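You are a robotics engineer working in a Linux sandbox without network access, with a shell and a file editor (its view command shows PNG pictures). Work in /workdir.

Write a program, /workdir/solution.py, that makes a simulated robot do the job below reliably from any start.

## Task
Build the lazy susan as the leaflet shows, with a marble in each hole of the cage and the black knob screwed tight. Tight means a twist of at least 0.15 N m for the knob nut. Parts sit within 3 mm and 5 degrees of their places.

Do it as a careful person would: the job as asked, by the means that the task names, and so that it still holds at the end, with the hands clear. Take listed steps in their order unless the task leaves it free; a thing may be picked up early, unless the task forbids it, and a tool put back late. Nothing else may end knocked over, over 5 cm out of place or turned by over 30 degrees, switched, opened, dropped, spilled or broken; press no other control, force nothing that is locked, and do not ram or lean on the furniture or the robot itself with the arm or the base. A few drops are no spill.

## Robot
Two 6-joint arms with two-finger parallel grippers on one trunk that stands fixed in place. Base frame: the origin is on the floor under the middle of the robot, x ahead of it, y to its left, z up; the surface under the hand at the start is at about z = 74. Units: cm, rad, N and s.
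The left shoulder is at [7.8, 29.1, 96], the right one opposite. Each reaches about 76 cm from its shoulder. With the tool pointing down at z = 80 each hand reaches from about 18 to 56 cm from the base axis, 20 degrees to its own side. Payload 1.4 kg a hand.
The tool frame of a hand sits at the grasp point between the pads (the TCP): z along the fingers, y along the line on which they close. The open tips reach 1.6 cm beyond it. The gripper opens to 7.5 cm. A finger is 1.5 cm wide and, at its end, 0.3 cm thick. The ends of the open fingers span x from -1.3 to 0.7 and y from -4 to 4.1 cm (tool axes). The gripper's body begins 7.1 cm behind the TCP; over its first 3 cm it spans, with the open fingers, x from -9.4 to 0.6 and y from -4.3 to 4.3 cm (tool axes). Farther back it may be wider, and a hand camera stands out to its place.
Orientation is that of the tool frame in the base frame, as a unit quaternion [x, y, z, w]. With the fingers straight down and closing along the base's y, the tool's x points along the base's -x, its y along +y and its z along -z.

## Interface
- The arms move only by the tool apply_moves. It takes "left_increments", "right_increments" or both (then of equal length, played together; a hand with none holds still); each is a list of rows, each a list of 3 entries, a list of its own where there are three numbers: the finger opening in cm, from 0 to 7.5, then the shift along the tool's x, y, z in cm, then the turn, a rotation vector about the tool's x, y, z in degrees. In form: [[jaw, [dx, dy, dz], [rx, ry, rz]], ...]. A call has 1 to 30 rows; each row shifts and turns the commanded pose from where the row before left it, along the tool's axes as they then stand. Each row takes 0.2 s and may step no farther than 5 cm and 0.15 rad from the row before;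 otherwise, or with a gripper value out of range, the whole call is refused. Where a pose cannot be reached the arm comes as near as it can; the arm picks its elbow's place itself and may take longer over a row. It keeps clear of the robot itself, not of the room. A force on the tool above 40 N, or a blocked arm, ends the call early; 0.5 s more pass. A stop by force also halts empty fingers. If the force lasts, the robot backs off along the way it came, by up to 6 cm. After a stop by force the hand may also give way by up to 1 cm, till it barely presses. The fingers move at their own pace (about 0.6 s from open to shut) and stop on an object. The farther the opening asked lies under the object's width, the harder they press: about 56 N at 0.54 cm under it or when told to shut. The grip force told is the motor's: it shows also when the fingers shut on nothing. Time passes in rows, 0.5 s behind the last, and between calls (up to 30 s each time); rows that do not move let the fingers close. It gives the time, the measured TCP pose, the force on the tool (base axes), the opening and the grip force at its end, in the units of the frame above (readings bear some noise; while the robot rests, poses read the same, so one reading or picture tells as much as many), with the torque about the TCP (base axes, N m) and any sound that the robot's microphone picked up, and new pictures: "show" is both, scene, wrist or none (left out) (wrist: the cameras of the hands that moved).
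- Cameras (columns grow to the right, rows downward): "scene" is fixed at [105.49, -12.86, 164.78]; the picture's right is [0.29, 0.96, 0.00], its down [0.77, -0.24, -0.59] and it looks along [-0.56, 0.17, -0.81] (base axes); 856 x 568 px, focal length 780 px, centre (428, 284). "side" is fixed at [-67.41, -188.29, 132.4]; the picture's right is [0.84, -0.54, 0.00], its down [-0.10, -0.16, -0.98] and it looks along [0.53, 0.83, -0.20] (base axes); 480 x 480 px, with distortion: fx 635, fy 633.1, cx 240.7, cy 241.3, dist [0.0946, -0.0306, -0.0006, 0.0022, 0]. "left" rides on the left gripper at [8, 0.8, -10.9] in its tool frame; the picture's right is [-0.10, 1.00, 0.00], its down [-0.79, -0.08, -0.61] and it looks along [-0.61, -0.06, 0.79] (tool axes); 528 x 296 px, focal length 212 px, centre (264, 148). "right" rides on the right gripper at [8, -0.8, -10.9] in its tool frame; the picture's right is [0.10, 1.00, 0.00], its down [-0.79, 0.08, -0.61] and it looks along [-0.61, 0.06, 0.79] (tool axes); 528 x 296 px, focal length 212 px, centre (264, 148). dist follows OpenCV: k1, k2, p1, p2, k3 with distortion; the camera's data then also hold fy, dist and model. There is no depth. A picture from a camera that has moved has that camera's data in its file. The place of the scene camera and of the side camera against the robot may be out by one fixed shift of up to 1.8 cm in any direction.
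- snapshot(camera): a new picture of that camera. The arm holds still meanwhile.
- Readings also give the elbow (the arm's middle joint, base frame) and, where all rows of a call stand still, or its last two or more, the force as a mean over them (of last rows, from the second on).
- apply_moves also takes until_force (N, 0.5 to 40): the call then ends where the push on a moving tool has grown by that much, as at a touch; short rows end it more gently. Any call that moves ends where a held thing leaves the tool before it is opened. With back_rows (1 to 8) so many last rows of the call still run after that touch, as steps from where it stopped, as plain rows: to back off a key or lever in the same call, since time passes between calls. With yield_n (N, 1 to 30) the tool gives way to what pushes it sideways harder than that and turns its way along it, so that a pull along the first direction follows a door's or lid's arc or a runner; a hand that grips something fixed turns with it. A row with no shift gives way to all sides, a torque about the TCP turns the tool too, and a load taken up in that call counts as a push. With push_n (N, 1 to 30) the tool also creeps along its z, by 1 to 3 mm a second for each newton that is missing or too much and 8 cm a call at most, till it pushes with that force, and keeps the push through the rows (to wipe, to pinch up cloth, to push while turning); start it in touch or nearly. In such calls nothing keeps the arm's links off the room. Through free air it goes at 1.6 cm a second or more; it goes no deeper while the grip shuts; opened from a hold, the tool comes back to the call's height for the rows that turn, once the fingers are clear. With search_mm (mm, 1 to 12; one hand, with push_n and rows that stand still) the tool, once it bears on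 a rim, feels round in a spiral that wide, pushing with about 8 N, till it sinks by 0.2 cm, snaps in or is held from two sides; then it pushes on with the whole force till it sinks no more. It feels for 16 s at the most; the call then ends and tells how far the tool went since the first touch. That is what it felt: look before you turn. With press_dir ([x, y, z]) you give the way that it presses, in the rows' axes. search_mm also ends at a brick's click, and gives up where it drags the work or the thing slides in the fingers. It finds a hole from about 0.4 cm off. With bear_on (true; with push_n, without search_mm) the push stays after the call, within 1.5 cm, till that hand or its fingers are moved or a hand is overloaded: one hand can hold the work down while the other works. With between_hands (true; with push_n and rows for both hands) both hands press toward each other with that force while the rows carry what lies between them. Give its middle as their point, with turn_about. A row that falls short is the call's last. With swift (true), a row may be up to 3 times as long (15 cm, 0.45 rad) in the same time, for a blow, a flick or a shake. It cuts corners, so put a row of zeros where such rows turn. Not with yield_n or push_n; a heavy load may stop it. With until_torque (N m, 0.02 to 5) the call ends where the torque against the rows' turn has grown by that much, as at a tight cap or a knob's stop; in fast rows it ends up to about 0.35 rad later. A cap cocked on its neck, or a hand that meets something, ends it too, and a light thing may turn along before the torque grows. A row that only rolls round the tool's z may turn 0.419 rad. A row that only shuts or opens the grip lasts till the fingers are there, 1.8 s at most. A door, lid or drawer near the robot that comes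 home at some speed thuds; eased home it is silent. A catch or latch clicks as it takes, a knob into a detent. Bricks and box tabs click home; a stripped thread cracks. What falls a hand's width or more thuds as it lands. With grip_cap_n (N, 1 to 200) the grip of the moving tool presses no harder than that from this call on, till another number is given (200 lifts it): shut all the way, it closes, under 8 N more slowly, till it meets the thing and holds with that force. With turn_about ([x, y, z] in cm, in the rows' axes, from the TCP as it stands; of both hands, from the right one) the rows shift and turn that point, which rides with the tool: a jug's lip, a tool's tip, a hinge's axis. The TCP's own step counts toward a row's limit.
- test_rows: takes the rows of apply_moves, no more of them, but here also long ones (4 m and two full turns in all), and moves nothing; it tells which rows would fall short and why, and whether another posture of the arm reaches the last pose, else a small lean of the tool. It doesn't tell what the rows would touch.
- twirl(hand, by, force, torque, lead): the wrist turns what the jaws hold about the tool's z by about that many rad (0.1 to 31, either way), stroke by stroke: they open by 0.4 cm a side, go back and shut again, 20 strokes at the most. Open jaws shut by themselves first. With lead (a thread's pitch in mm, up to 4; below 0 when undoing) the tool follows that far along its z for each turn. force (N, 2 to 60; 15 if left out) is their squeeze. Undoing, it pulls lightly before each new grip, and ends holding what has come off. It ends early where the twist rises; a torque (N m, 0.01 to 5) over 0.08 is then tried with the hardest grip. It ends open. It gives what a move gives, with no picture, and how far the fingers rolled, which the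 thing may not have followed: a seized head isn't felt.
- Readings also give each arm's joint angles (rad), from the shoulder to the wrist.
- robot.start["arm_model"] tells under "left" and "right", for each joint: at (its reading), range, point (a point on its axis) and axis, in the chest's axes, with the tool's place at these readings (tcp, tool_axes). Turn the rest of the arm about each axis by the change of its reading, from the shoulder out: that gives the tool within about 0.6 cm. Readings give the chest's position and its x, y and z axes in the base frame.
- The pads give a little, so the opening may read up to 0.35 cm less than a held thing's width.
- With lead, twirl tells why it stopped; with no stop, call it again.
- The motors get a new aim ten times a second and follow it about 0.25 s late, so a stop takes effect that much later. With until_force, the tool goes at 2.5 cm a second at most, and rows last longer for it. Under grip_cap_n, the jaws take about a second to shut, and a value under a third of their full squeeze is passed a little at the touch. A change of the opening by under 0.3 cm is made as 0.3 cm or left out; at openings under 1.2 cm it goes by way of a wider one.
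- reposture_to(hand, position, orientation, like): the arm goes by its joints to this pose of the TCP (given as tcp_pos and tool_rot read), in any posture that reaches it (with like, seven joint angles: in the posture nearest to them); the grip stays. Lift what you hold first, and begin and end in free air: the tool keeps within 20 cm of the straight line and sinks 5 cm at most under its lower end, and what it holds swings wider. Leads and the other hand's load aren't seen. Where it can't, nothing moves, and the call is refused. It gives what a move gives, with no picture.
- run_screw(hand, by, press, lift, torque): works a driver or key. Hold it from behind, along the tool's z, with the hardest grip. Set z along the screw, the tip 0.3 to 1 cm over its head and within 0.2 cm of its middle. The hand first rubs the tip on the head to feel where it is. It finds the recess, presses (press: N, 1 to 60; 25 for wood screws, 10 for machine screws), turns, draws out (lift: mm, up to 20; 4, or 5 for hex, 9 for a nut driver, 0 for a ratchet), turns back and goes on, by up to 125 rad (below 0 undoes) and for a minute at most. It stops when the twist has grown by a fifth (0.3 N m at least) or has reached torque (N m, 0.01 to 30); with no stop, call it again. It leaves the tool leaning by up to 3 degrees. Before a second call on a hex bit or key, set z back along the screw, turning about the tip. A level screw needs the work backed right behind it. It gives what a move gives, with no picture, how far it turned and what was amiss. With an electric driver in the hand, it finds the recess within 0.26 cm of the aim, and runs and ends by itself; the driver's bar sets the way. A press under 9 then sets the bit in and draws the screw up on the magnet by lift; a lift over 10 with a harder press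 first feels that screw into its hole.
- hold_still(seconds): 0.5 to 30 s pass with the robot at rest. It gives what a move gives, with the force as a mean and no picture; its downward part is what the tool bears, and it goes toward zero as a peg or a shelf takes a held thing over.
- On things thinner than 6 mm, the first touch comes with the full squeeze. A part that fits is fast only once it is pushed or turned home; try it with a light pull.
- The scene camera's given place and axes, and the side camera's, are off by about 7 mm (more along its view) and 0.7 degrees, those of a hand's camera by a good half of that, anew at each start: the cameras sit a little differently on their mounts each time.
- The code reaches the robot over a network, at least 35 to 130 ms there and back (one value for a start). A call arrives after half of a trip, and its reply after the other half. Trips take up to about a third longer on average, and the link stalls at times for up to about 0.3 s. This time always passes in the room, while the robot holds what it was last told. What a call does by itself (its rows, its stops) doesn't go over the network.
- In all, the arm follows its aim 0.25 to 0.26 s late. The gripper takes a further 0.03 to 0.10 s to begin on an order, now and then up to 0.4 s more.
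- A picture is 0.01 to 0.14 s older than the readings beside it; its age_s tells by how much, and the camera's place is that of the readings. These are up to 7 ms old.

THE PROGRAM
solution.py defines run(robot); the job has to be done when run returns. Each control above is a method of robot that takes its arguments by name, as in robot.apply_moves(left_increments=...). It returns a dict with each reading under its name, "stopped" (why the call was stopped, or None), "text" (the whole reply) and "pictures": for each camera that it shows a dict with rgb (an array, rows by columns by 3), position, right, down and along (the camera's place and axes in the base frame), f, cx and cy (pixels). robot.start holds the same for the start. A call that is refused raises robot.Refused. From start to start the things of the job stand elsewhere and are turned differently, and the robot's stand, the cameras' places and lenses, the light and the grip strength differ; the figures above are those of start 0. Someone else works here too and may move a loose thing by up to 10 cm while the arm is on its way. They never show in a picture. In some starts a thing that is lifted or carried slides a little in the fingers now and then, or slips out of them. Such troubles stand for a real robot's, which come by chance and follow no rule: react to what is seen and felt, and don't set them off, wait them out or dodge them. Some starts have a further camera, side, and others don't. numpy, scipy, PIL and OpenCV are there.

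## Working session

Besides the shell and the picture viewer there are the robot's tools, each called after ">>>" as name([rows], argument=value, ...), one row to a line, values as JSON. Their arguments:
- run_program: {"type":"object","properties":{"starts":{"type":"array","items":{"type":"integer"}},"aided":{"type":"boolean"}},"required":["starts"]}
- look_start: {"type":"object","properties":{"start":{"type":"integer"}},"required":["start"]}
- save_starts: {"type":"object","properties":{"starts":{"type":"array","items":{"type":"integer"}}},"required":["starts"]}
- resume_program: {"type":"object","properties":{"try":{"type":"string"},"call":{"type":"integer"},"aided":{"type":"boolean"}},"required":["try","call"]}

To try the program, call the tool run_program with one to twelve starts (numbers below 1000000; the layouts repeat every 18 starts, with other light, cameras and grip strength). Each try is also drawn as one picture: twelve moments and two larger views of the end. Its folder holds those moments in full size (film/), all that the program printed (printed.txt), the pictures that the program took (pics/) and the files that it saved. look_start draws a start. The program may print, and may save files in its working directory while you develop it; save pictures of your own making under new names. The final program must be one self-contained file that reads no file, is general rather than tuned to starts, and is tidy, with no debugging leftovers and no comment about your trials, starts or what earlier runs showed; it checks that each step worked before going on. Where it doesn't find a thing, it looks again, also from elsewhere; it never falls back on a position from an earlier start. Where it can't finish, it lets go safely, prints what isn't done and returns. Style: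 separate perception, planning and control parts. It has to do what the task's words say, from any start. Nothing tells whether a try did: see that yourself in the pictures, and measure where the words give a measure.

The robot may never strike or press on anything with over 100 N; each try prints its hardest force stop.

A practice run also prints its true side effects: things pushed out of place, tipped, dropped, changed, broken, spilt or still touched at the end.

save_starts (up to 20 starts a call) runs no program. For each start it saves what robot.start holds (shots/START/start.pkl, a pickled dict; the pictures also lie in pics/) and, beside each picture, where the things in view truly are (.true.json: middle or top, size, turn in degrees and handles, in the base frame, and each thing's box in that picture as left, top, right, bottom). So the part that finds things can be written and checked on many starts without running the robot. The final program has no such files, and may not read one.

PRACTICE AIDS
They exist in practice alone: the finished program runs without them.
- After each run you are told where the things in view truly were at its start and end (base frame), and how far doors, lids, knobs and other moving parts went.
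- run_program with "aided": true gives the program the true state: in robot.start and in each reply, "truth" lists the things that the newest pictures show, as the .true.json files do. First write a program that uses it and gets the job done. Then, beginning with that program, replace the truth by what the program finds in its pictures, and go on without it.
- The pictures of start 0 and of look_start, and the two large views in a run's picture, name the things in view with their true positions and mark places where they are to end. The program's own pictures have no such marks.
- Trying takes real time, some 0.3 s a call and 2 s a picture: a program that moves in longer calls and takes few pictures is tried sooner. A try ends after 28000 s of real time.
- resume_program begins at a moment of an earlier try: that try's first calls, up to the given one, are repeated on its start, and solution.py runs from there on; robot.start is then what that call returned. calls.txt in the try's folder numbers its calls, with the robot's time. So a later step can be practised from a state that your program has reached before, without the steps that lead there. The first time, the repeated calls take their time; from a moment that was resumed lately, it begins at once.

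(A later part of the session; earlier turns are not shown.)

```bash
cd /workdir && sed -n 312,372p src/g_job.py && cat src/d_perception.py
```

```text
        """Picks a toppled part up, turns it toward upright and leaves it on the stack's deck."""
        hand, part = self.nearest(thing), thing.shape.part
        grasp = plan_slanted_grasp(hand.model, thing, self.obstacles(), self.failed_yaws)
        if grasp is None:
            return
        self.work_with(hand).open(thing.shape.grip.opening)
        hand.travel(backed(grasp, 7))
        self.pick_up(hand, thing, grasp)
        pose = plan_set_down(hand.model, hand.load, self.deck(), self.obstacles())
        if pose is None:
            raise Mishap(f"there is no room to stand the {part.name} up")
        hand.travel(self.overlook(hand))
        hand.travel(raised(pose, 2.5), CRUISE_Z + 1)
        hand.settle(raised(pose, 2), 0.3)
        hand.advance(raised(pose, -1.5), step=0.3, force=7)
        place = apply(hand.pose @ hand.load.pose, thing.shape.grip.height * UP)
        self.release(hand)
        self.loose.append(Thing(part, upright(np.r_[place[:2], self.deck()[2]]), thing.covariance, 1.0))

    def release(self, hand, opening=None):
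        hand.ease()
        hand.open(opening or hand.load.shape.grip.opening)
        hand.move(raised(hand.pose, 2.5), step=1.0)

    def check_load(self, hand, view):
        load = measure_load(view, hand.load)
        if not load and hand.load.shape is not MARBLE:
            raise Mishap(f"the {hand.load.shape.name} doesn't sit right in the fingers")
        hand.load = load or hand.load

    def review_load(self, hand):
        """Measures anew how a part lies in the fingers, since it may have slid in them."""
        hand.load = measure_load(hand.look(), hand.load) or hand.load

    # The steps

    def repeat(self, attempt, count=ATTEMPTS):
        """Makes attempts till one tells that its step is done."""
        for _ in range(count):
            try:
                if attempt():
                    return
            except Mishap as mishap:
                print(f"Trying again: {mishap}.")
                self.let_go()
        raise Unfinished(f"{count} attempts weren't enough")

    def place_base(self):
        for hand in self.hands:
            hand.open(7.5)
            self.rest(hand)
        self.repeat(self.move_base)
        self.repeat(self.learn_site)
        for hand in self.hands[::-1]:
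            self.survey(hand, survey_poses(hand.model, SURVEY_ROUNDS[0]), list(SEATS))

    def move_base(self):
        """Carries the base by its bolt to where both hands can work over it."""
        base = next(self.candidates(BASE), None)
        if not base:
            raise Unfinished("no base is to be found within reach")
# ---------------------------------------------------------------- perception

GAMMA = 2.2
# Where something is believed to be; `support` is the share of its edges in view that a picture bore out.
Thing = namedtuple("Thing", "shape pose covariance support", defaults=[0.0])


class View:
    """A hand camera's picture, its pose with the covariance `doubt`, and the fingers that hide part of it."""

    def __init__(self, picture, camera, doubt, tool=None, opening=0.0):
        self.light = cv2.GaussianBlur((picture["rgb"].astype("f4") / 255) ** GAMMA, (0, 0), 0.6)
        self.camera, self.eye, self.doubt, self.tool, self.opening = camera, camera[:3, 3], doubt, tool, opening
        self.focal, self.centre = picture["f"], np.array([picture["cx"], picture["cy"]]) - 0.5
        self.size = np.array(self.light.shape[1::-1])
        self.gradients = {}
        self.fingers, self.rack = np.zeros((2, *self.light.shape[:2]), np.uint8)
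        if tool is not None:
            fingers, rack = Fingers(opening).hulls()
            for mask, corners in [(self.fingers, piece) for piece in fingers] + [(self.rack, rack)]:
                hull = cv2.convexHull(np.int32(np.round(self.project(apply(tool, corners)))))
                cv2.fillPoly(mask, [hull], 1)
                cv2.polylines(mask, [hull], True, 1, 7)
        self.brightness = np.median(self.light.mean(2)[(self.fingers | self.rack) == 0])

    def project(self, points):
        local = (points - self.eye) @ self.camera[:3, :3]
        return self.focal * local[..., :2] / np.maximum(local[..., 2:], 0.5) + self.centre

    def pixel_size(self, point):
        return max((point - self.eye) @ self.camera[:3, 2], 5.0) / self.focal

    def doubt_at(self, point):
        """The covariance that the camera's own uncertain pose lends to a thing at this point."""
        outward = lever(point - self.eye)
        return outward @ self.doubt @ outward.T

    def cells(self, pixels):
        column, row = np.moveaxis(np.clip(np.round(pixels), 0, self.size - 1).astype(int), -1, 0)
        return row, column

    def shows(self, points, dark=False):
        """Which points lie in the picture and clear of the hand; a dark thing is lost against the fingers."""
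        pixels = self.project(points)
        cells = self.cells(pixels)
        free = self.fingers[cells] == 0
        if self.tool is not None and not dark:
            free |= abs((points - self.tool[:3, 3]) @ self.tool[:3, 1]) < self.opening / 2 - 0.25
        return free & (self.rack[cells] == 0) & ((pixels >= 3) & (pixels < self.size - 3)).all(-1)

    def hides(self, points, things, margin):
        """Which points lie behind any of these things."""
        covered = np.zeros(len(points), bool)
        for thing in things:
            back = inverse(thing.pose)
            grown = [Solid(0, s.outer + margin, s.low - margin / 2, s.high + margin / 2) for s in thing.shape.solids]
            covered |= hidden(apply(back, points), apply(back, self.eye), grown)
        return covered

    def edges(self, shape, pose, spacing, blockers):
        """A shape's outline in the base frame, with its pixels and their normals."""
        size = self.pixel_size(pose[:3, 3])
        outline = placed(shape.outline(apply(inverse(pose), self.eye), spacing * size), pose)
        outline = subset(outline, ~self.hides(outline.points, blockers, 2 * size))
        pixels = self.project(outline.points)
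        normals = unit(self.project(outline.points + 0.01 * outline.tangents) - pixels)[:, ::-1] * [1, -1]
        away = self.project(outline.points + 0.01 * outline.outward) - pixels
        return outline, pixels, normals * np.where((away * normals).sum(1) < 0, -1, 1)[:, None]

    def gradient(self, blur):
        """Steps of log colour along the columns and the rows."""
        if blur not in self.gradients:
            smooth = cv2.GaussianBlur(np.log(self.light + 0.01), (0, 0), blur) * (blur + 0.7)
            self.gradients[blur] = np.stack([cv2.Sobel(smooth, -1, 1, 0), cv2.Sobel(smooth, -1, 0, 1)], 2) / 4
        return self.gradients[blur]

    def find_edges(self, pixels, normals, tones, reach):
        """For each pixel, the offset along its normal of the likeliest edge, and that edge's contrast."""
        offsets = np.arange(-reach - 1, reach + 1.01, 0.5)
        line = pixels[:, None] + offsets[:, None] * normals[:, None]
        beside = normals[:, None, ::-1] * [1, -1]
        profile = sum(cv2.remap(self.light, (line + k * beside).astype("f4"), None, cv2.INTER_CUBIC,
                                borderMode=cv2.BORDER_REPLICATE) for k in (-1, 0, 1)) / 3
        steps = (profile[:, 2:] - profile[:, :-2]) / (abs(profile.mean(1, keepdims=True)) + 0.01)
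        response = np.where(tones.any(1)[:, None], (steps * tones[:, None]).sum(-1),
                            0.55 * np.linalg.norm(steps, axis=-1))
        before, middle, after = response[:, :-2], response[:, 1:-1], response[:, 2:]
        offsets = offsets[2:-2]
        liking = np.sqrt(np.maximum(middle, 0)) * np.exp(-0.5 * (offsets / reach) ** 2)
        liking *= (middle >= before) & (middle > after)
        best = np.arange(len(pixels)), liking.argmax(1)
        bend = np.minimum(before[best] - 2 * middle[best] + after[best], -1e-6)
        between = np.clip(0.25 * (before[best] - after[best]) / bend, -0.5, 0.5)
        return offsets[best[1]] + between, np.where(liking[best] > 0, middle[best], 0)

    def colours(self, points):
        """The logs of blueness, yellowness and brightness (against the whole picture's) at these points."""
        red, green, blue = np.moveaxis(self.light[self.cells(self.project(points))] + 0.004, -1, 0)
        return np.log([blue / red, green ** 2 / (red * blue), (red + green + blue) / (3 * self.brightness)])

    def clutter(self, points, sharp_only=False):
        """How strong an edge shows at each point (0 to 1); unseen points count as doubtful."""
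        cells = self.cells(self.project(points))
        fine, coarse = (np.sqrt((self.gradient(blur)[cells] ** 2).sum((-1, -2)) / 3) for blur in (1.0, 3.0))
        strength = 1.6 * fine - 0.8 * coarse if sharp_only else fine
        return np.where(self.shows(points, dark=True), np.clip((strength - 0.12) / 0.2, 0, 1), 0.1)


def painted(view, shape, pose, shifts=np.zeros((1, 3))):
    """Whether the picture has the shape's colour at each of these shifts of a pose."""
    paint = shape.paint
    points = apply(pose, paint.radius * circle(ALONG_X, ALONG_Y, 1, 0.5)[0] + paint.z * UP) + shifts[:, None]
    shown = view.shows(points)
    colours = view.colours(points)
    right = np.all([(low < value) & (value < high) for value, (low, high) in zip(colours, paint[2:5])], 0)
    right |= paint.shiny & (colours[2] > 0.25)
    return (right & shown).sum(1) > 0.6 * shown.sum(1)


def match(view, shape, pose, shifts, blur, blockers=()):
    """How well the picture shows the shape at each of these small shifts of a pose (-1 to 1)."""
    outline, _, normals = view.edges(shape, pose, 2 * blur + 1, blockers)
    if len(normals) < 6:
        return np.zeros(len(shifts))
    signed, members = outline.tones.any(1), np.bincount(outline.groups)
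    tones = np.where(signed[:, None], outline.tones, BRIGHTER)
    scores = []
    for chunk in np.array_split(shifts, len(shifts) // 2000 + 1):
        points = outline.points + chunk[:, None]
        steps = np.einsum("knac,nc->kna", view.gradient(blur)[view.cells(view.project(points))], tones)
        across, along = (steps * normals).sum(-1), (steps * normals[:, ::-1] * [1, -1]).sum(-1)
        strength = np.where(signed, across, abs(across)) - abs(along)
        weights = view.shows(points, shape.silhouette) / np.sqrt(members[outline.groups])
        whole = np.maximum(weights.sum(1), 0.55 * np.sqrt(members).sum())
        scores.append((weights * strength / (abs(strength) + 0.12)).sum(1) / whole)
    return np.concatenate(scores)


def grid(*spans):
    """All sums of steps along the given (direction, reach, step) spans."""
    shifts = np.zeros((1, 3))
    for direction, reach, step in spans:
        count = np.round(reach / step)
        line = np.arange(-count, count + 1)[:, None] * step * np.asarray(direction)
        shifts = (shifts[:, None] + line).reshape(-1, 3)
    return shifts


def refine(view, shape, pose, prior, covariance, blockers=(), reaches=(3, 2, 1.5, 1.5)):
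    """Pulls a pose onto the picture's edges, weighed against a prior pose with this covariance."""
    known, slack = np.linalg.inv(covariance), shape.facets / view.pixel_size(pose[:3, 3])
    for reach in np.add(reaches, slack):
        outline, pixels, normals = view.edges(shape, pose, 2.5, blockers)
        shown = view.shows(outline.points, shape.silhouette)
        outline, pixels, normals = subset(outline, shown), pixels[shown], normals[shown]
        if len(pixels) < 8:
            return Thing(shape, prior, covariance)
        misses, contrasts = view.find_edges(pixels, normals, outline.tones, reach)
        local = (outline.points - view.eye) @ view.camera[:3, :3]
        by_point = np.c_[normals, -(normals * local[:, :2]).sum(1) / local[:, 2]] @ view.camera[:3, :3].T
        by_point *= view.focal / local[:, 2:]
        # Each feature's edge may also lie a little inward or outward as a whole.
        members = np.eye(outline.groups.max() + 1)[outline.groups]
        slope = np.c_[by_point, np.cross(outline.points - pose[:3, 3], by_point), members]
        held = np.eye(slope.shape[1]) / 0.2 ** 2
        held[:6, :6] = known
        pull = np.r_[known @ difference(prior, pose), np.zeros(members.shape[1])]
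        trust, left = contrasts ** 2 / (contrasts ** 2 + 0.08 ** 2) / (0.4 + slack) ** 2, misses
        for width in (reach, 0.5 * reach, 0.3 * reach + 0.5 * slack):
            weighted = slope.T * trust / (1 + (left / width) ** 2)
            normal = weighted @ slope + held
            step = np.linalg.solve(normal, weighted @ misses + pull)
            left = misses - slope @ step
        pose = moved(pose, step[:3], step[3:6])
    shares = 1 / np.sqrt(members.sum(0))[outline.groups]
    support = np.average((abs(left) < 0.8 + slack) * np.minimum(contrasts / 0.08, 1), weights=shares)
    return Thing(shape, pose, np.linalg.inv(normal)[:6, :6], support)


def locate(view, shape, prior, covariance, blockers=()):
    """Looks for a shape wherever the prior's covariance lets it be, and fits it there."""
    middle = apply(prior, [0, 0, shape.height / 2])
    size, sight = view.pixel_size(middle), unit(middle - view.eye)
    variances, directions = np.linalg.eigh(covariance[:3, :3])
    spans, blur = [], 1.0 if shape.radius < 15 * size or variances[2] < (4 * size) ** 2 else 2.0
    for sigma, direction in zip(np.sqrt(variances), directions.T):
        in_picture = np.linalg.norm(np.cross(direction, sight)) + shape.radius / (size * view.focal)
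        spans.append((direction, 3 * sigma, max(1.5 * blur * size / min(in_picture, 1.0), sigma / 6)))
    shifts = grid(*spans)
    distances = np.einsum("ka,ab,kb->k", shifts, np.linalg.inv(covariance[:3, :3]), shifts)
    shifts, distances = shifts[distances < 10], distances[distances < 10]
    scores = match(view, shape, prior, shifts, blur, blockers) - 0.005 * distances
    start = moved(prior, shifts[scores.argmax()])
    return refine(view, shape, start, prior, covariance, blockers, (2 + 1.5 * blur, 3, 2, 1.5, 1.5))


def recognise(view, thing, blockers=()):
    """The thing where the picture shows it, near where it was believed to be; None if it isn't there.

    Its colour has to be right too, unless it is large in the picture and nearly all its edges fit.
    """
    shape, pose = thing.shape, thing.pose
    covariance = thing.covariance + view.doubt_at(pose[:3, 3])
    round_shape = shape.centred()
    if len(round_shape.features) < len(shape.features) and covariance[5, 5] > (3 * DEG) ** 2:
        rough = locate(view, round_shape, pose, covariance, blockers).pose
        spins = [upright(0, angle) for angle in np.arange(-30, 30, 2) * DEG]
        spin = max(spins, key=lambda s: match(view, shape, rough @ s, np.zeros((1, 3)), 1.0, blockers)[0])
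        fit = refine(view, shape, rough @ spin, pose @ spin, covariance, blockers)
    else:
        fit = locate(view, shape, pose, covariance, blockers)
    if fit.support > 0.92 and shape.radius > 12 * view.pixel_size(fit.pose[:3, 3]):
        return fit
    return fit if fit.support > shape.proof and (not shape.paint or painted(view, shape, fit.pose)[0]) else None


def scan(view, shape, place, reach, rise=0.5, blockers=()):
    """Things of this shape within `reach` of a place and about `rise` of its height, likeliest first."""
    cell, round_shape, hits = 6.0, shape.centred(), []
    for centre in place + grid((ALONG_X, reach, cell), (ALONG_Y, reach, cell)):
        pixel, size = view.project(centre), view.pixel_size(centre)
        drop = view.eye[2] - centre[2]
        if (pixel < -20).any() or (pixel > view.size + 20).any() or apart(centre, view.eye) > 2.2 * drop:
            continue
        blur = 1.0 if shape.radius < 15 * size else 2.0
        step, depth = 1.5 * blur * size, rise + np.sqrt(view.doubt_at(centre)[2, 2])
        sight = (view.eye - centre) / drop
        shifts = grid((ALONG_X, cell / 2, step), (ALONG_Y, cell / 2, step), (sight, depth, step * drop / shape.radius))
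        if shape.paint:
            shifts = shifts[painted(view, shape, upright(centre), shifts)]
        for spin in shape.spins if len(shifts) else ():
            scores = match(view, round_shape, upright(centre, spin), shifts, blur, blockers)
            hits += [(scores[k], centre + shifts[k], spin) for k in np.flatnonzero(scores > 0.2)]
    tried, found = {spin: [] for spin in shape.spins}, []
    for _, spot, spin in sorted(hits, key=lambda hit: -hit[0]):
        if len(tried[spin]) < shape.tries and all(apart(spot, other) > 1.6 * shape.radius for other in tried[spin]):
            tried[spin].append(spot)
            guess = Thing(shape, upright(spot, spin), spread(0.3, rise, shape.wobble, 30 * DEG))
            found.append(recognise(view, guess, blockers))
    return sorted(filter(None, found), key=lambda thing: -thing.support)


def find_again(view, thing, reach=12.0, blockers=(), wanted=lambda thing: True):
    """The thing where it was believed to be, or else the nearest like it within reach; None if there is none."""
    found = recognise(view, thing, blockers)
    if found and wanted(found):
        return found
    others = filter(wanted, scan(view, thing.shape, thing.pose[:3, 3], reach, blockers=blockers))
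    return min(others, key=lambda other: apart(other.pose[:3, 3], thing.pose[:3, 3]) - 50 * other.support, default=None)


def agreed(views, thing):
    """A thing where the sight lines to its fits in several views meet, with the mean of their support."""
    shape, covariance = thing.shape, spread(0.4, 0.5, thing.shape.wobble, 8 * DEG)
    fits = [locate(view, shape, thing.pose, covariance) for view in views]
    middles = np.array([apply(fit.pose, shape.grip.height * UP) for fit in fits])
    sights = unit(middles - [view.eye for view in views])
    weights = [(fit.support + 0.01) ** 4 * (np.eye(3) - 0.98 * np.outer(s, s)) for fit, s in zip(fits, sights)]
    middle = np.linalg.solve(sum(weights), np.einsum("kab,kb->a", weights, middles))
    best = np.argmax([fit.support for fit in fits])
    return Thing(shape, moved(fits[best].pose, middle - middles[best]), spread(0.25, 0.25, shape.wobble, 5 * DEG),
                 np.mean([fit.support for fit in fits]))


def stands_out(views, thing):
    """Whether a lying bush's grey stops at its ends, unlike the shade along a tray's wall; other things pass."""
    if thing.shape not in TOPPLED[BUSH]:
        return True
    band = apply(thing.pose, grid((ALONG_X, 2.2, 0.2), (ALONG_Y, 0.3, 0.3)) + 1.35 * UP)
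    beyond = apply(thing.pose, [[side * x, 0, 0.8] for side in (-1, 1) for x in (3.5, 3.8, 4.1)])
    return np.mean([np.median(view.colours(band)[0]) - view.colours(beyond)[0].mean() for view in views]) > 0.45


def find_stance(views, part, place):
    """The part near a place, standing or toppled as the views best agree on; None if they don't show it."""
    sightings = [thing for view in views for shape in stances(part) for thing in scan(view, shape, place, 3, 0.8)[:4]]
    things = [agreed(views, sighting) for sighting in sightings]
    likely = [thing for thing in things if thing.support > 0.6 and stands_out(views, thing)]
    return max(likely, key=lambda thing: thing.support + 0.06 * (thing.shape is part), default=None)


def on_table(pose):
    """The level pose on the table right under this one."""
    return upright(np.r_[pose[:2, 3], TABLE_Z], heading(pose[:3, 0]))


def at_rest(thing, across=0.2):
    """What to expect of a thing that was just seen, given that it stands level."""
    up = np.sqrt(thing.covariance[2, 2] + 0.1 ** 2)
    return thing._replace(pose=levelled(thing.pose), covariance=spread(across, up, 0.3 * DEG, 5 * DEG))


def measure_mount(picture, opening, mount):
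    """The camera's pose in the frame of the fingers, from where it shows them; None if they aren't clear."""
    outward = lever(-mount[:3, 3])
    covariance = outward @ spread(0.3, 0.3, 0.3 * DEG, 0.3 * DEG) @ outward.T
    fit = locate(View(picture, mount, None), Fingers(opening), np.eye(4), covariance)
    return inverse(fit.pose) @ mount if fit.support > 0.6 else None


def measure_load(view, load):
    """Where a held part lies now, in the tool frame; None if it doesn't show between the fingers."""
    pads = make_pose([0, 0, 0.8])
    ahead, pivot = (0.1, 0.1) if load.shape is MARBLE else (0.3, 2.5)

    def fit_near(swing, slack):
        pose = moved(pads, 0, swing * DEG * ALONG_Y) @ inverse(pads) @ load.pose
        outward = lever((pose - pads)[:3, 3])
        in_grip = np.diag(np.square([ahead * slack, 0.05, 0.3 * slack, 0.7 * DEG, pivot * slack * DEG, 0.7 * DEG]))
        covariance = turned_covariance(outward @ in_grip @ outward.T, view.tool[:3, :3])
        return locate(view, load.shape, view.tool @ pose, covariance)

    # A fit that supposes more sliding, or a wide part swung between the pads, has to be the better borne out.
    guesses = [(0, 0.3, 0.0), (0, 1, 0.08)] + [(0, 3, 0.16)] * (load.shape is not MARBLE)
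    guesses += [(swing, 1, 0.16) for swing in (-18, -12, -6, 6, 12, 18) if load.shape.radius > 2]
    fits = [(fit_near(swing, slack), handicap) for swing, slack, handicap in guesses]
    fit = max(fits, key=lambda pair: pair[0].support - pair[1])[0]
    return fit._replace(pose=inverse(view.tool) @ fit.pose) if fit.support > 0.45 else None


def filled_holes(view, stack, before):
    """The cage's holes that hold a marble; one that the picture doesn't show stays as it was before."""
    filled = []
    for hole in HOLES:
        seat = stack.pose @ make_pose([*hole, SEATS[MARBLE]])
        points = apply(seat, MARBLE.paint.radius * circle(ALONG_X, ALONG_Y, 1, 0.5)[0] + MARBLE.paint.z * UP)
        shown = view.shows(points, dark=True) & ~view.hides(points, [stack._replace(shape=assembly([BUSH]))], 0.3)
        blue = view.colours(points)[0] > MARBLE.paint.blueness[0]
        if blue[shown].mean() > 0.6 if shown.mean() > 0.4 else hole in before:
            filled.append(hole)
    return filled
```

```bash
cd /workdir && cat src/b_parts.py && cat build.py ed.py s.sh
```

```text
# ---------------------------------------------------------------- part models

TABLE_Z = 74.0

# How the colour changes across an edge, outward from the part's axis (weights of log R, G, B).
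ANY = (0.0, 0.0, 0.0)
BRIGHTER, DARKER = (0.4, 0.4, 0.2), (-0.4, -0.4, -0.2)
BLUER, REDDER = (-0.8, 0.0, 0.8), (0.8, 0.0, -0.8)
WHITER, WOODIER = (-0.5, 0.1, 0.8), (0.5, -0.1, -0.8)
WARMER = (0.9, 0.2, -0.3)

Solid = namedtuple("Solid", "inner outer low high")
# A ring's `near` tone holds on the half toward the eye; None stands for an edge too faint to use.
Ring = namedtuple("Ring", "radius z near far at", defaults=[(0, 0)])
Wall = namedtuple("Wall", "radius low high tone")
Ball = namedtuple("Ball", "radius z tone at", defaults=[(0, 0)])
# The colour on a circle about the axis, as ranges of what View.colours measures; glare may wash out a shiny one.
Paint = namedtuple("Paint", "radius z blueness yellowness brightness shiny", defaults=[(-9, 9)] * 3 + [False])
# The point `height` up a part's axis goes `depth` beyond the TCP, and the tips stay above the height `floor`.
Grip = namedtuple("Grip", "height depth floor opening width force")
Outline = namedtuple("Outline", "points tangents outward tones groups")


def subset(outline, keep):
    return Outline(*(field[keep] for field in outline))


def placed(outline, pose):
    turn = pose[:3, :3].T
    return Outline(apply(pose, outline.points), outline.tangents @ turn, outline.outward @ turn, *outline[3:])


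def hidden(points, eye, solids):
    """Which points the solids, all about the z axis, hide from the eye."""
    covered, ray = np.zeros(len(points), bool), eye - points
    climb = np.where(abs(ray[:, 2]) < 1e-6, 1e-6, ray[:, 2])
    nearest = -(points * ray)[:, :2].sum(1) / np.maximum((ray[:, :2] ** 2).sum(1), 1e-9)
    for solid in solids:
        ends = np.array([solid.low + 0.03 - points[:, 2], solid.high - 0.03 - points[:, 2]]) / climb
        enter, leave = np.maximum(ends.min(0), 0), np.minimum(ends.max(0), 1)
        along = np.array([enter, leave, np.clip(nearest, enter, np.maximum(enter, leave))])
        radii = np.linalg.norm(points[:, :2] + along[..., None] * ray[:, :2], axis=-1)
        covered |= (leave > enter) & (radii[2] < solid.outer - 0.03) & (radii.max(0) > solid.inner + 0.03)
    return covered


def circle(first, second, radius, spacing):
    """Unit vectors outward from and along a circle, about `spacing` apart."""
    count = int(np.clip(2 * np.pi * radius / spacing, 10, 120))
    angles = (np.arange(count)[:, None] + 0.5) * 2 * np.pi / count
    return np.cos(angles) * first + np.sin(angles) * second, np.cos(angles) * second - np.sin(angles) * first


def trace(feature, eye, spacing):
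    """Points, tangents, outward directions and tones of one feature as seen from the eye."""
    if isinstance(feature, Wall):
        toward, distance = unit(eye * [1, 1, 0]), max(np.hypot(*eye[:2]), 1.01 * feature.radius)
        ahead = feature.radius / distance
        length = (feature.high - feature.low) * distance / np.linalg.norm(eye)
        count = int(np.clip(length / spacing, 2, 30))
        sides = np.repeat([[-1.0], [1.0]], count, 0)
        outward = ahead * toward + sides * np.sqrt(1 - ahead ** 2) * np.cross(UP, toward)
        heights = np.tile(np.linspace(feature.low, feature.high, count + 2)[1:-1], 2)
        points = feature.radius * outward + heights[:, None] * UP
        return points, np.tile(UP, (2 * count, 1)), outward, np.tile(feature.tone, (2 * count, 1))
    centre = np.r_[feature.at, feature.z]
    toward = unit(eye - centre)
    side = unit(np.cross(UP, toward + 1e-6))
    if isinstance(feature, Ball):
        outward, tangents = circle(side, np.cross(toward, side), feature.radius, spacing)
        ahead = feature.radius / np.linalg.norm(eye - centre)
        points = centre + feature.radius * (ahead * toward + np.sqrt(1 - ahead ** 2) * outward)
        return points, tangents, outward, np.tile(feature.tone, (len(points), 1))
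    outward, tangents = circle(side, np.cross(UP, side), feature.radius, spacing)
    points = centre + feature.radius * outward
    near = (outward * (eye - points)).sum(1) > 0
    keep = np.where(near, feature.near is not None, feature.far is not None)
    tones = np.where(near[:, None], feature.near or ANY, feature.far or ANY)
    return points[keep], tangents[keep], outward[keep], tones[keep]


class Shape:
    """A body of revolution about its z axis, with the origin under its foot.

    `facets` is how far it is from round, and `proof` the share of its edges that a picture has to bear out.
    """

    spins, tries, wobble = [0.0], 12, 0.5 * DEG

    def __init__(self, name, solids, features, paint=None, grip=None, silhouette=False, facets=0.0, proof=0.55):
        self.name, self.solids, self.features, self.paint, self.grip = name, solids, features, paint, grip
        self.silhouette, self.facets, self.proof = silhouette, facets, proof
        self.radius = max(solid.outer for solid in solids)
        self.height = max(solid.high for solid in solids)

    def outline(self, eye, spacing):
        """The edges that can be seen from the eye, in the shape's own frame."""
        traces = [trace(feature, eye, spacing) for feature in self.features]
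        groups = np.repeat(np.arange(len(traces)), [len(t[0]) for t in traces])
        outline = Outline(*(np.concatenate(field) for field in zip(*traces)), groups)
        covered = hidden(outline.points, eye, self.solids)
        if self.silhouette:
            covered |= hidden(outline.points, 2 * outline.points - eye, self.solids)
        return subset(outline, ~covered)

    def centred(self):
        """The shape with only those features that don't depend on its turn about the axis."""
        shape = copy(self)
        shape.features = [feature for feature in self.features if not any(getattr(feature, "at", ()))]
        return shape


class Toppled(Shape):
    """A part that lies on its side or stands on its head, with the origin under the point where it is gripped.

    `looks` is the shape that it shows as, `shine` higher up than it is. `tops` are the directions of the ends
    that may be its top, and `spins` its turns that look different.
    """

    MIDDLE, tries, wobble = 2.8, 4, 5 * DEG

    def __init__(self, part, looks, tops, spins, paint, shine=0.0):
        self.part, self.looks, self.tops, self.spins = part, looks, np.array(tops), spins
        lean = np.arccos(tops[0][2])
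        middle = np.interp(lean, [np.pi / 2, np.pi], [part.radius, part.height - self.MIDDLE])
        self.stance = make_pose((middle + shine) * UP, rotation([0, lean, 0])) @ make_pose(-self.MIDDLE * UP)
        grip = part.grip._replace(height=middle, depth=0.2, floor=0.2, opening=5.5)
        super().__init__(part.name, [Solid(0, self.MIDDLE, 0, 2 * middle)], looks.features, paint, grip,
                         silhouette=True, facets=looks.facets, proof=0.6)

    def outline(self, eye, spacing):
        return placed(self.looks.outline(apply(inverse(self.stance), eye), spacing), self.stance)


def lifted(items, rise):
    """Solids or features, set higher by `rise`."""
    return [item._replace(**{key: getattr(item, key) + rise for key in ("z", "low", "high") if key in item._fields})
            for item in items]


HOLES = [(6.2 * np.cos(k * np.pi / 3), 6.2 * np.sin(k * np.pi / 3)) for k in range(6)]
BOLT_TIP = 9.6

BASE = Shape("base", [Solid(0, 9.5, 0, 2.0), Solid(0, 0.4, 2.0, BOLT_TIP)],
             [Ring(5.0, 2.0, WHITER, WHITER), Ring(7.4, 2.0, WOODIER, WOODIER), Ring(9.5, 2.0, None, ANY),
              Ring(9.5, 0, BRIGHTER, None)],
             Paint(6.2, 2.0, (-1.25, 0.7)), Grip(6.0, 0.0, 2.0, 4.0, 0.75, 200))
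BUSH = Shape("bush", [Solid(0.45, 1.0, 0, 5.5)],
             [Ring(0.45, 5.5, BRIGHTER, BRIGHTER), Ring(1.0, 5.5, WOODIER, WOODIER), Wall(1.0, 0, 5.5, ANY),
              Ring(1.0, 0, ANY, None)],
             Paint(0.72, 5.5, (-1.5, 0.7), brightness=(-1.5, 9)), Grip(4.2, 0.0, 0.0, 4.0, 1.9, 200), proof=0.62)
CAGE = Shape("cage", [Solid(1.04, 8.1, 0, 0.71), Solid(1.04, 1.9, 0.71, 2.0)],
             [Ring(8.11, 0.71, DARKER, WOODIER), Ring(1.04, 2.0, BRIGHTER, BRIGHTER)]
             + [Ring(1.17, 0.71, BRIGHTER, BRIGHTER, hole) for hole in HOLES],
             Paint(4.2, 0.71, (-1.15, 0.7)), Grip(1.55, 1.0, 0.78, 6.0, 3.7, 200))
MARBLE = Shape("marble", [Solid(0, 0.7, 0.4, 1.8), Solid(0, 1.0, 0.8, 1.4)], [Ball(1.05, 1.1, REDDER)],
               Paint(0.55, 1.1, (0.3, 9)), Grip(1.1, 0.85, 0.2, 3.6, 2.1, 15))
TOP = Shape("top", [Solid(1.05, 11.1, 0, 1.2), Solid(10.7, 11.1, 1.2, 2.3), Solid(1.05, 2.19, 1.2, 2.97)],
            [Ring(11.15, 2.1, DARKER, None), Ring(11.36, 2.07, None, ANY), Ring(10.74, 2.3, None, BRIGHTER),
             Ring(10.43, 1.22, None, DARKER), Ring(2.2, 2.97, DARKER, None), Ring(2.2, 1.3, BRIGHTER, None),
             Ring(1.05, 3.2, BRIGHTER, BRIGHTER)],
            Paint(6.2, 1.2, (-3.0, -0.5)), Grip(2.3, 1.0, 1.3, 6.5, 4.3, 200))
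WASHER = Shape("washer", [Solid(0.45, 1.6, 0, 0.9)],
               [Ring(1.585, 0.9, ANY, ANY), Ring(1.585, 0, BLUER, None), Ring(0.45, 0.9, BRIGHTER, BRIGHTER)],
               Paint(1.05, 0.9, yellowness=(0.7, 9), shiny=True), Grip(0.55, 1.25, 0.07, 5.0, 3.1, 200), proof=0.7)
KNOB = Shape("knob", [Solid(0, 1.14, 0, 2.0), Solid(0, 1.73, 2.0, 3.69), Solid(0, 1.4, 3.69, 4.1)],
             [Ring(1.4, 4.1, None, ANY), Ring(1.73, 3.69, None, WARMER), Wall(1.73, 2.0, 3.69, WARMER),
              Ring(1.73, 2.0, WARMER, None), Wall(1.14, 0, 1.35, WARMER), Ring(1.14, 0, WARMER, None)],
             Paint(0.9, 2.3, (-1.15, 0.7), brightness=(-9, 0.2)), Grip(3.0, 0.6, 2.2, 5.5, 3.4, 25),
             silhouette=True, facets=0.04, proof=0.6)

# The flanks of a lying bush mirror what it lies on, so it shows as the grey band along its back.
LESS_GREY = (0.67, -0.03, -0.8)
BUSH_BAND = Shape("bush", [Solid(0, 0.72, 0, 5.5)],
                  [Wall(0.72, 0, 2.75, LESS_GREY), Wall(0.72, 2.75, 5.5, LESS_GREY)]
                  + [Ring(0.72, z, LESS_GREY, LESS_GREY) for z in (0, 5.5)], silhouette=True, facets=0.15)
KNOB_ALL_ROUND = Shape("knob", KNOB.solids,
                       [Ring(*ring, WARMER, WARMER) for ring in ((1.14, 0), (1.73, 2.0), (1.73, 3.69), (1.4, 4.1))]
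                       + [Wall(1.14, 0, 1.35, WARMER), Wall(1.73, 2.0, 3.69, WARMER)], silhouette=True, facets=0.04)
SPINS = np.arange(0, 360, 15) * DEG
TOPPLED = {BUSH: [Toppled(BUSH, BUSH_BAND, [ALONG_X, -ALONG_X], SPINS[:12], Paint(0.3, 1.4, (-0.6, 0.7)), 0.3)],
           KNOB: [Toppled(KNOB, KNOB_ALL_ROUND, [ALONG_X], SPINS, KNOB.paint._replace(z=1.7)),
                  Toppled(KNOB, KNOB_ALL_ROUND, [-UP], SPINS[:1], KNOB.paint._replace(z=1.3))]}

# How high each part's foot lies over the table when it sits in its place.
SEATS = {BUSH: 2.0, CAGE: 2.08, MARBLE: 2.0, TOP: 4.2, WASHER: 7.45, KNOB: 8.35}


def stances(part):
    """The shapes that a loose part may show as."""
    return [part, *TOPPLED.get(part, [])]


def assembly(parts, filled=()):
    """The base with these parts on it and marbles in these holes, with the edges that then show."""
    solids = BASE.solids + [solid for part in parts for solid in lifted(part.solids, SEATS[part])]
    if TOP in parts:
        features = lifted(TOP.features[:-1], SEATS[TOP])
        features += lifted(WASHER.features[:2], SEATS[WASHER]) if WASHER in parts else []
    elif CAGE in parts:
        empty = [feature for feature in CAGE.features[2:] if feature.at not in filled]
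        marbles = [MARBLE.features[0]._replace(at=hole) for hole in filled]
        features = BASE.features[2:] + lifted(CAGE.features[:1] + empty, SEATS[CAGE]) + lifted(marbles, SEATS[MARBLE])
    else:
        features = BASE.features
    clear = 0.2 + max([7.5] + [SEATS[part] + part.height for part in parts])
    return Shape("stack", solids, features, grip=BASE.grip._replace(height=clear + 0.6, depth=1.0, floor=clear))


# A finger's corners in the tool frame, with y counted outward from its pad.
FINGER = np.array([[-4.61, 0, -4.43], [-1.18, 0, 0.7], [-0.27, 0, 1.52], [0.46, 0, 1.58], [0.65, 0.24, 1.44],
                   [0.66, 0.5, -0.04], [0.69, 0.72, -1.35], [0.71, 1.83, -4.03], [0.7, 3.6, -6.0],
                   [-4.6, 3.6, -7.0], [-4.6, 0, -7.0], [0.7, 0, -7.0]])


class Fingers:
    """The outline of a hand's own two fingers in its camera, in the tool frame."""

    # Two corners, the direction away from the finger, and how many points lie between.
    EDGES = [(0, 1, (-1, 0, 0.6), 14), (1, 2, (-1, 0, 0.8), 3), (3, 4, (0, 0, 1), 3), (4, 5, (0, 1, 0), 8),
             (5, 6, (0, 1, 0), 8), (6, 7, (0, 1, 0), 10)]
    radius, height, facets, silhouette = 0, 0, 0, False

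    def __init__(self, opening):
        self.corners = [(FINGER + [0, opening / 2, 0]) * [1, side, 1] for side in (-1, 1)]

    def outline(self, eye, spacing):
        rows = [(corners[a] + (k + 0.5) / count * (corners[b] - corners[a]), unit(corners[b] - corners[a]),
                 np.multiply(away, [1, side, 1]), BRIGHTER, 0)
                for side, corners in zip((-1, 1), self.corners)
                for a, b, away, count in self.EDGES for k in range(count)]
        return Outline(*(np.array(field) for field in zip(*rows)))

    def hulls(self):
        """Sets of corners whose convex hulls cover the fingers, and one for the rack behind them."""
        fingers = [corners[piece] for corners in self.corners for piece in (np.r_[0:8], np.r_[0, 7:12])]
        return fingers, np.array([[x, y, -6.5] for x in (-9.4, 0.6) for y in (-4.8, 4.8)])


import glob,sys
code=''.join(open(f).read() for f in sorted(glob.glob('src/*.py')))
if 'final' not in sys.argv: code+='\n\n'+open('dev.py').read()
for a in sys.argv[1:]:
    if a.endswith('.py'): code+='\n\n'+open(a).read()
open('solution.py','w').write(code);compile(code,'solution.py','exec');print(len(code.split('\n')),'lines')
A,B,C,D,E,F,G=['src/'+n for n in ('a_geometry.py','b_parts.py','c_arm.py','d_perception.py','e_planning.py','f_control.py','g_job.py')]
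def sub(f,a,b):
    s=open(f).read(); assert s.count(a)==1,(f,s.count(a),a); open(f,'w').write(s.replace(a,b))
def between(f,a,b,new):
    s=open(f).read(); assert s.count(a)==1,(f,s.count(a),a); i=s.index(a); j=s.index(b,i+1) if b else len(s); open(f,'w').write(s[:i]+new+s[j:])
#!/bin/bash
# s.sh run from to [width] : log lines of calls from..to
f=$(ls -d /workdir/runs/$1* | head -1)/say.txt
awk -v a=$2 -v b=$3 '{c=substr($2,2)+0; if (c>=a && c<=b) print}' $f | grep -v 'EXTRA\|LOOK' | sed -E 's/ +/ /g; s/\[ /[/g; s/ \]/]/g; s/<(attempt|repeat|fill_cage|add_marble|run|add)//g; s/^ ?[0-9.]+ //' | cut -c1-${4:-170}
```

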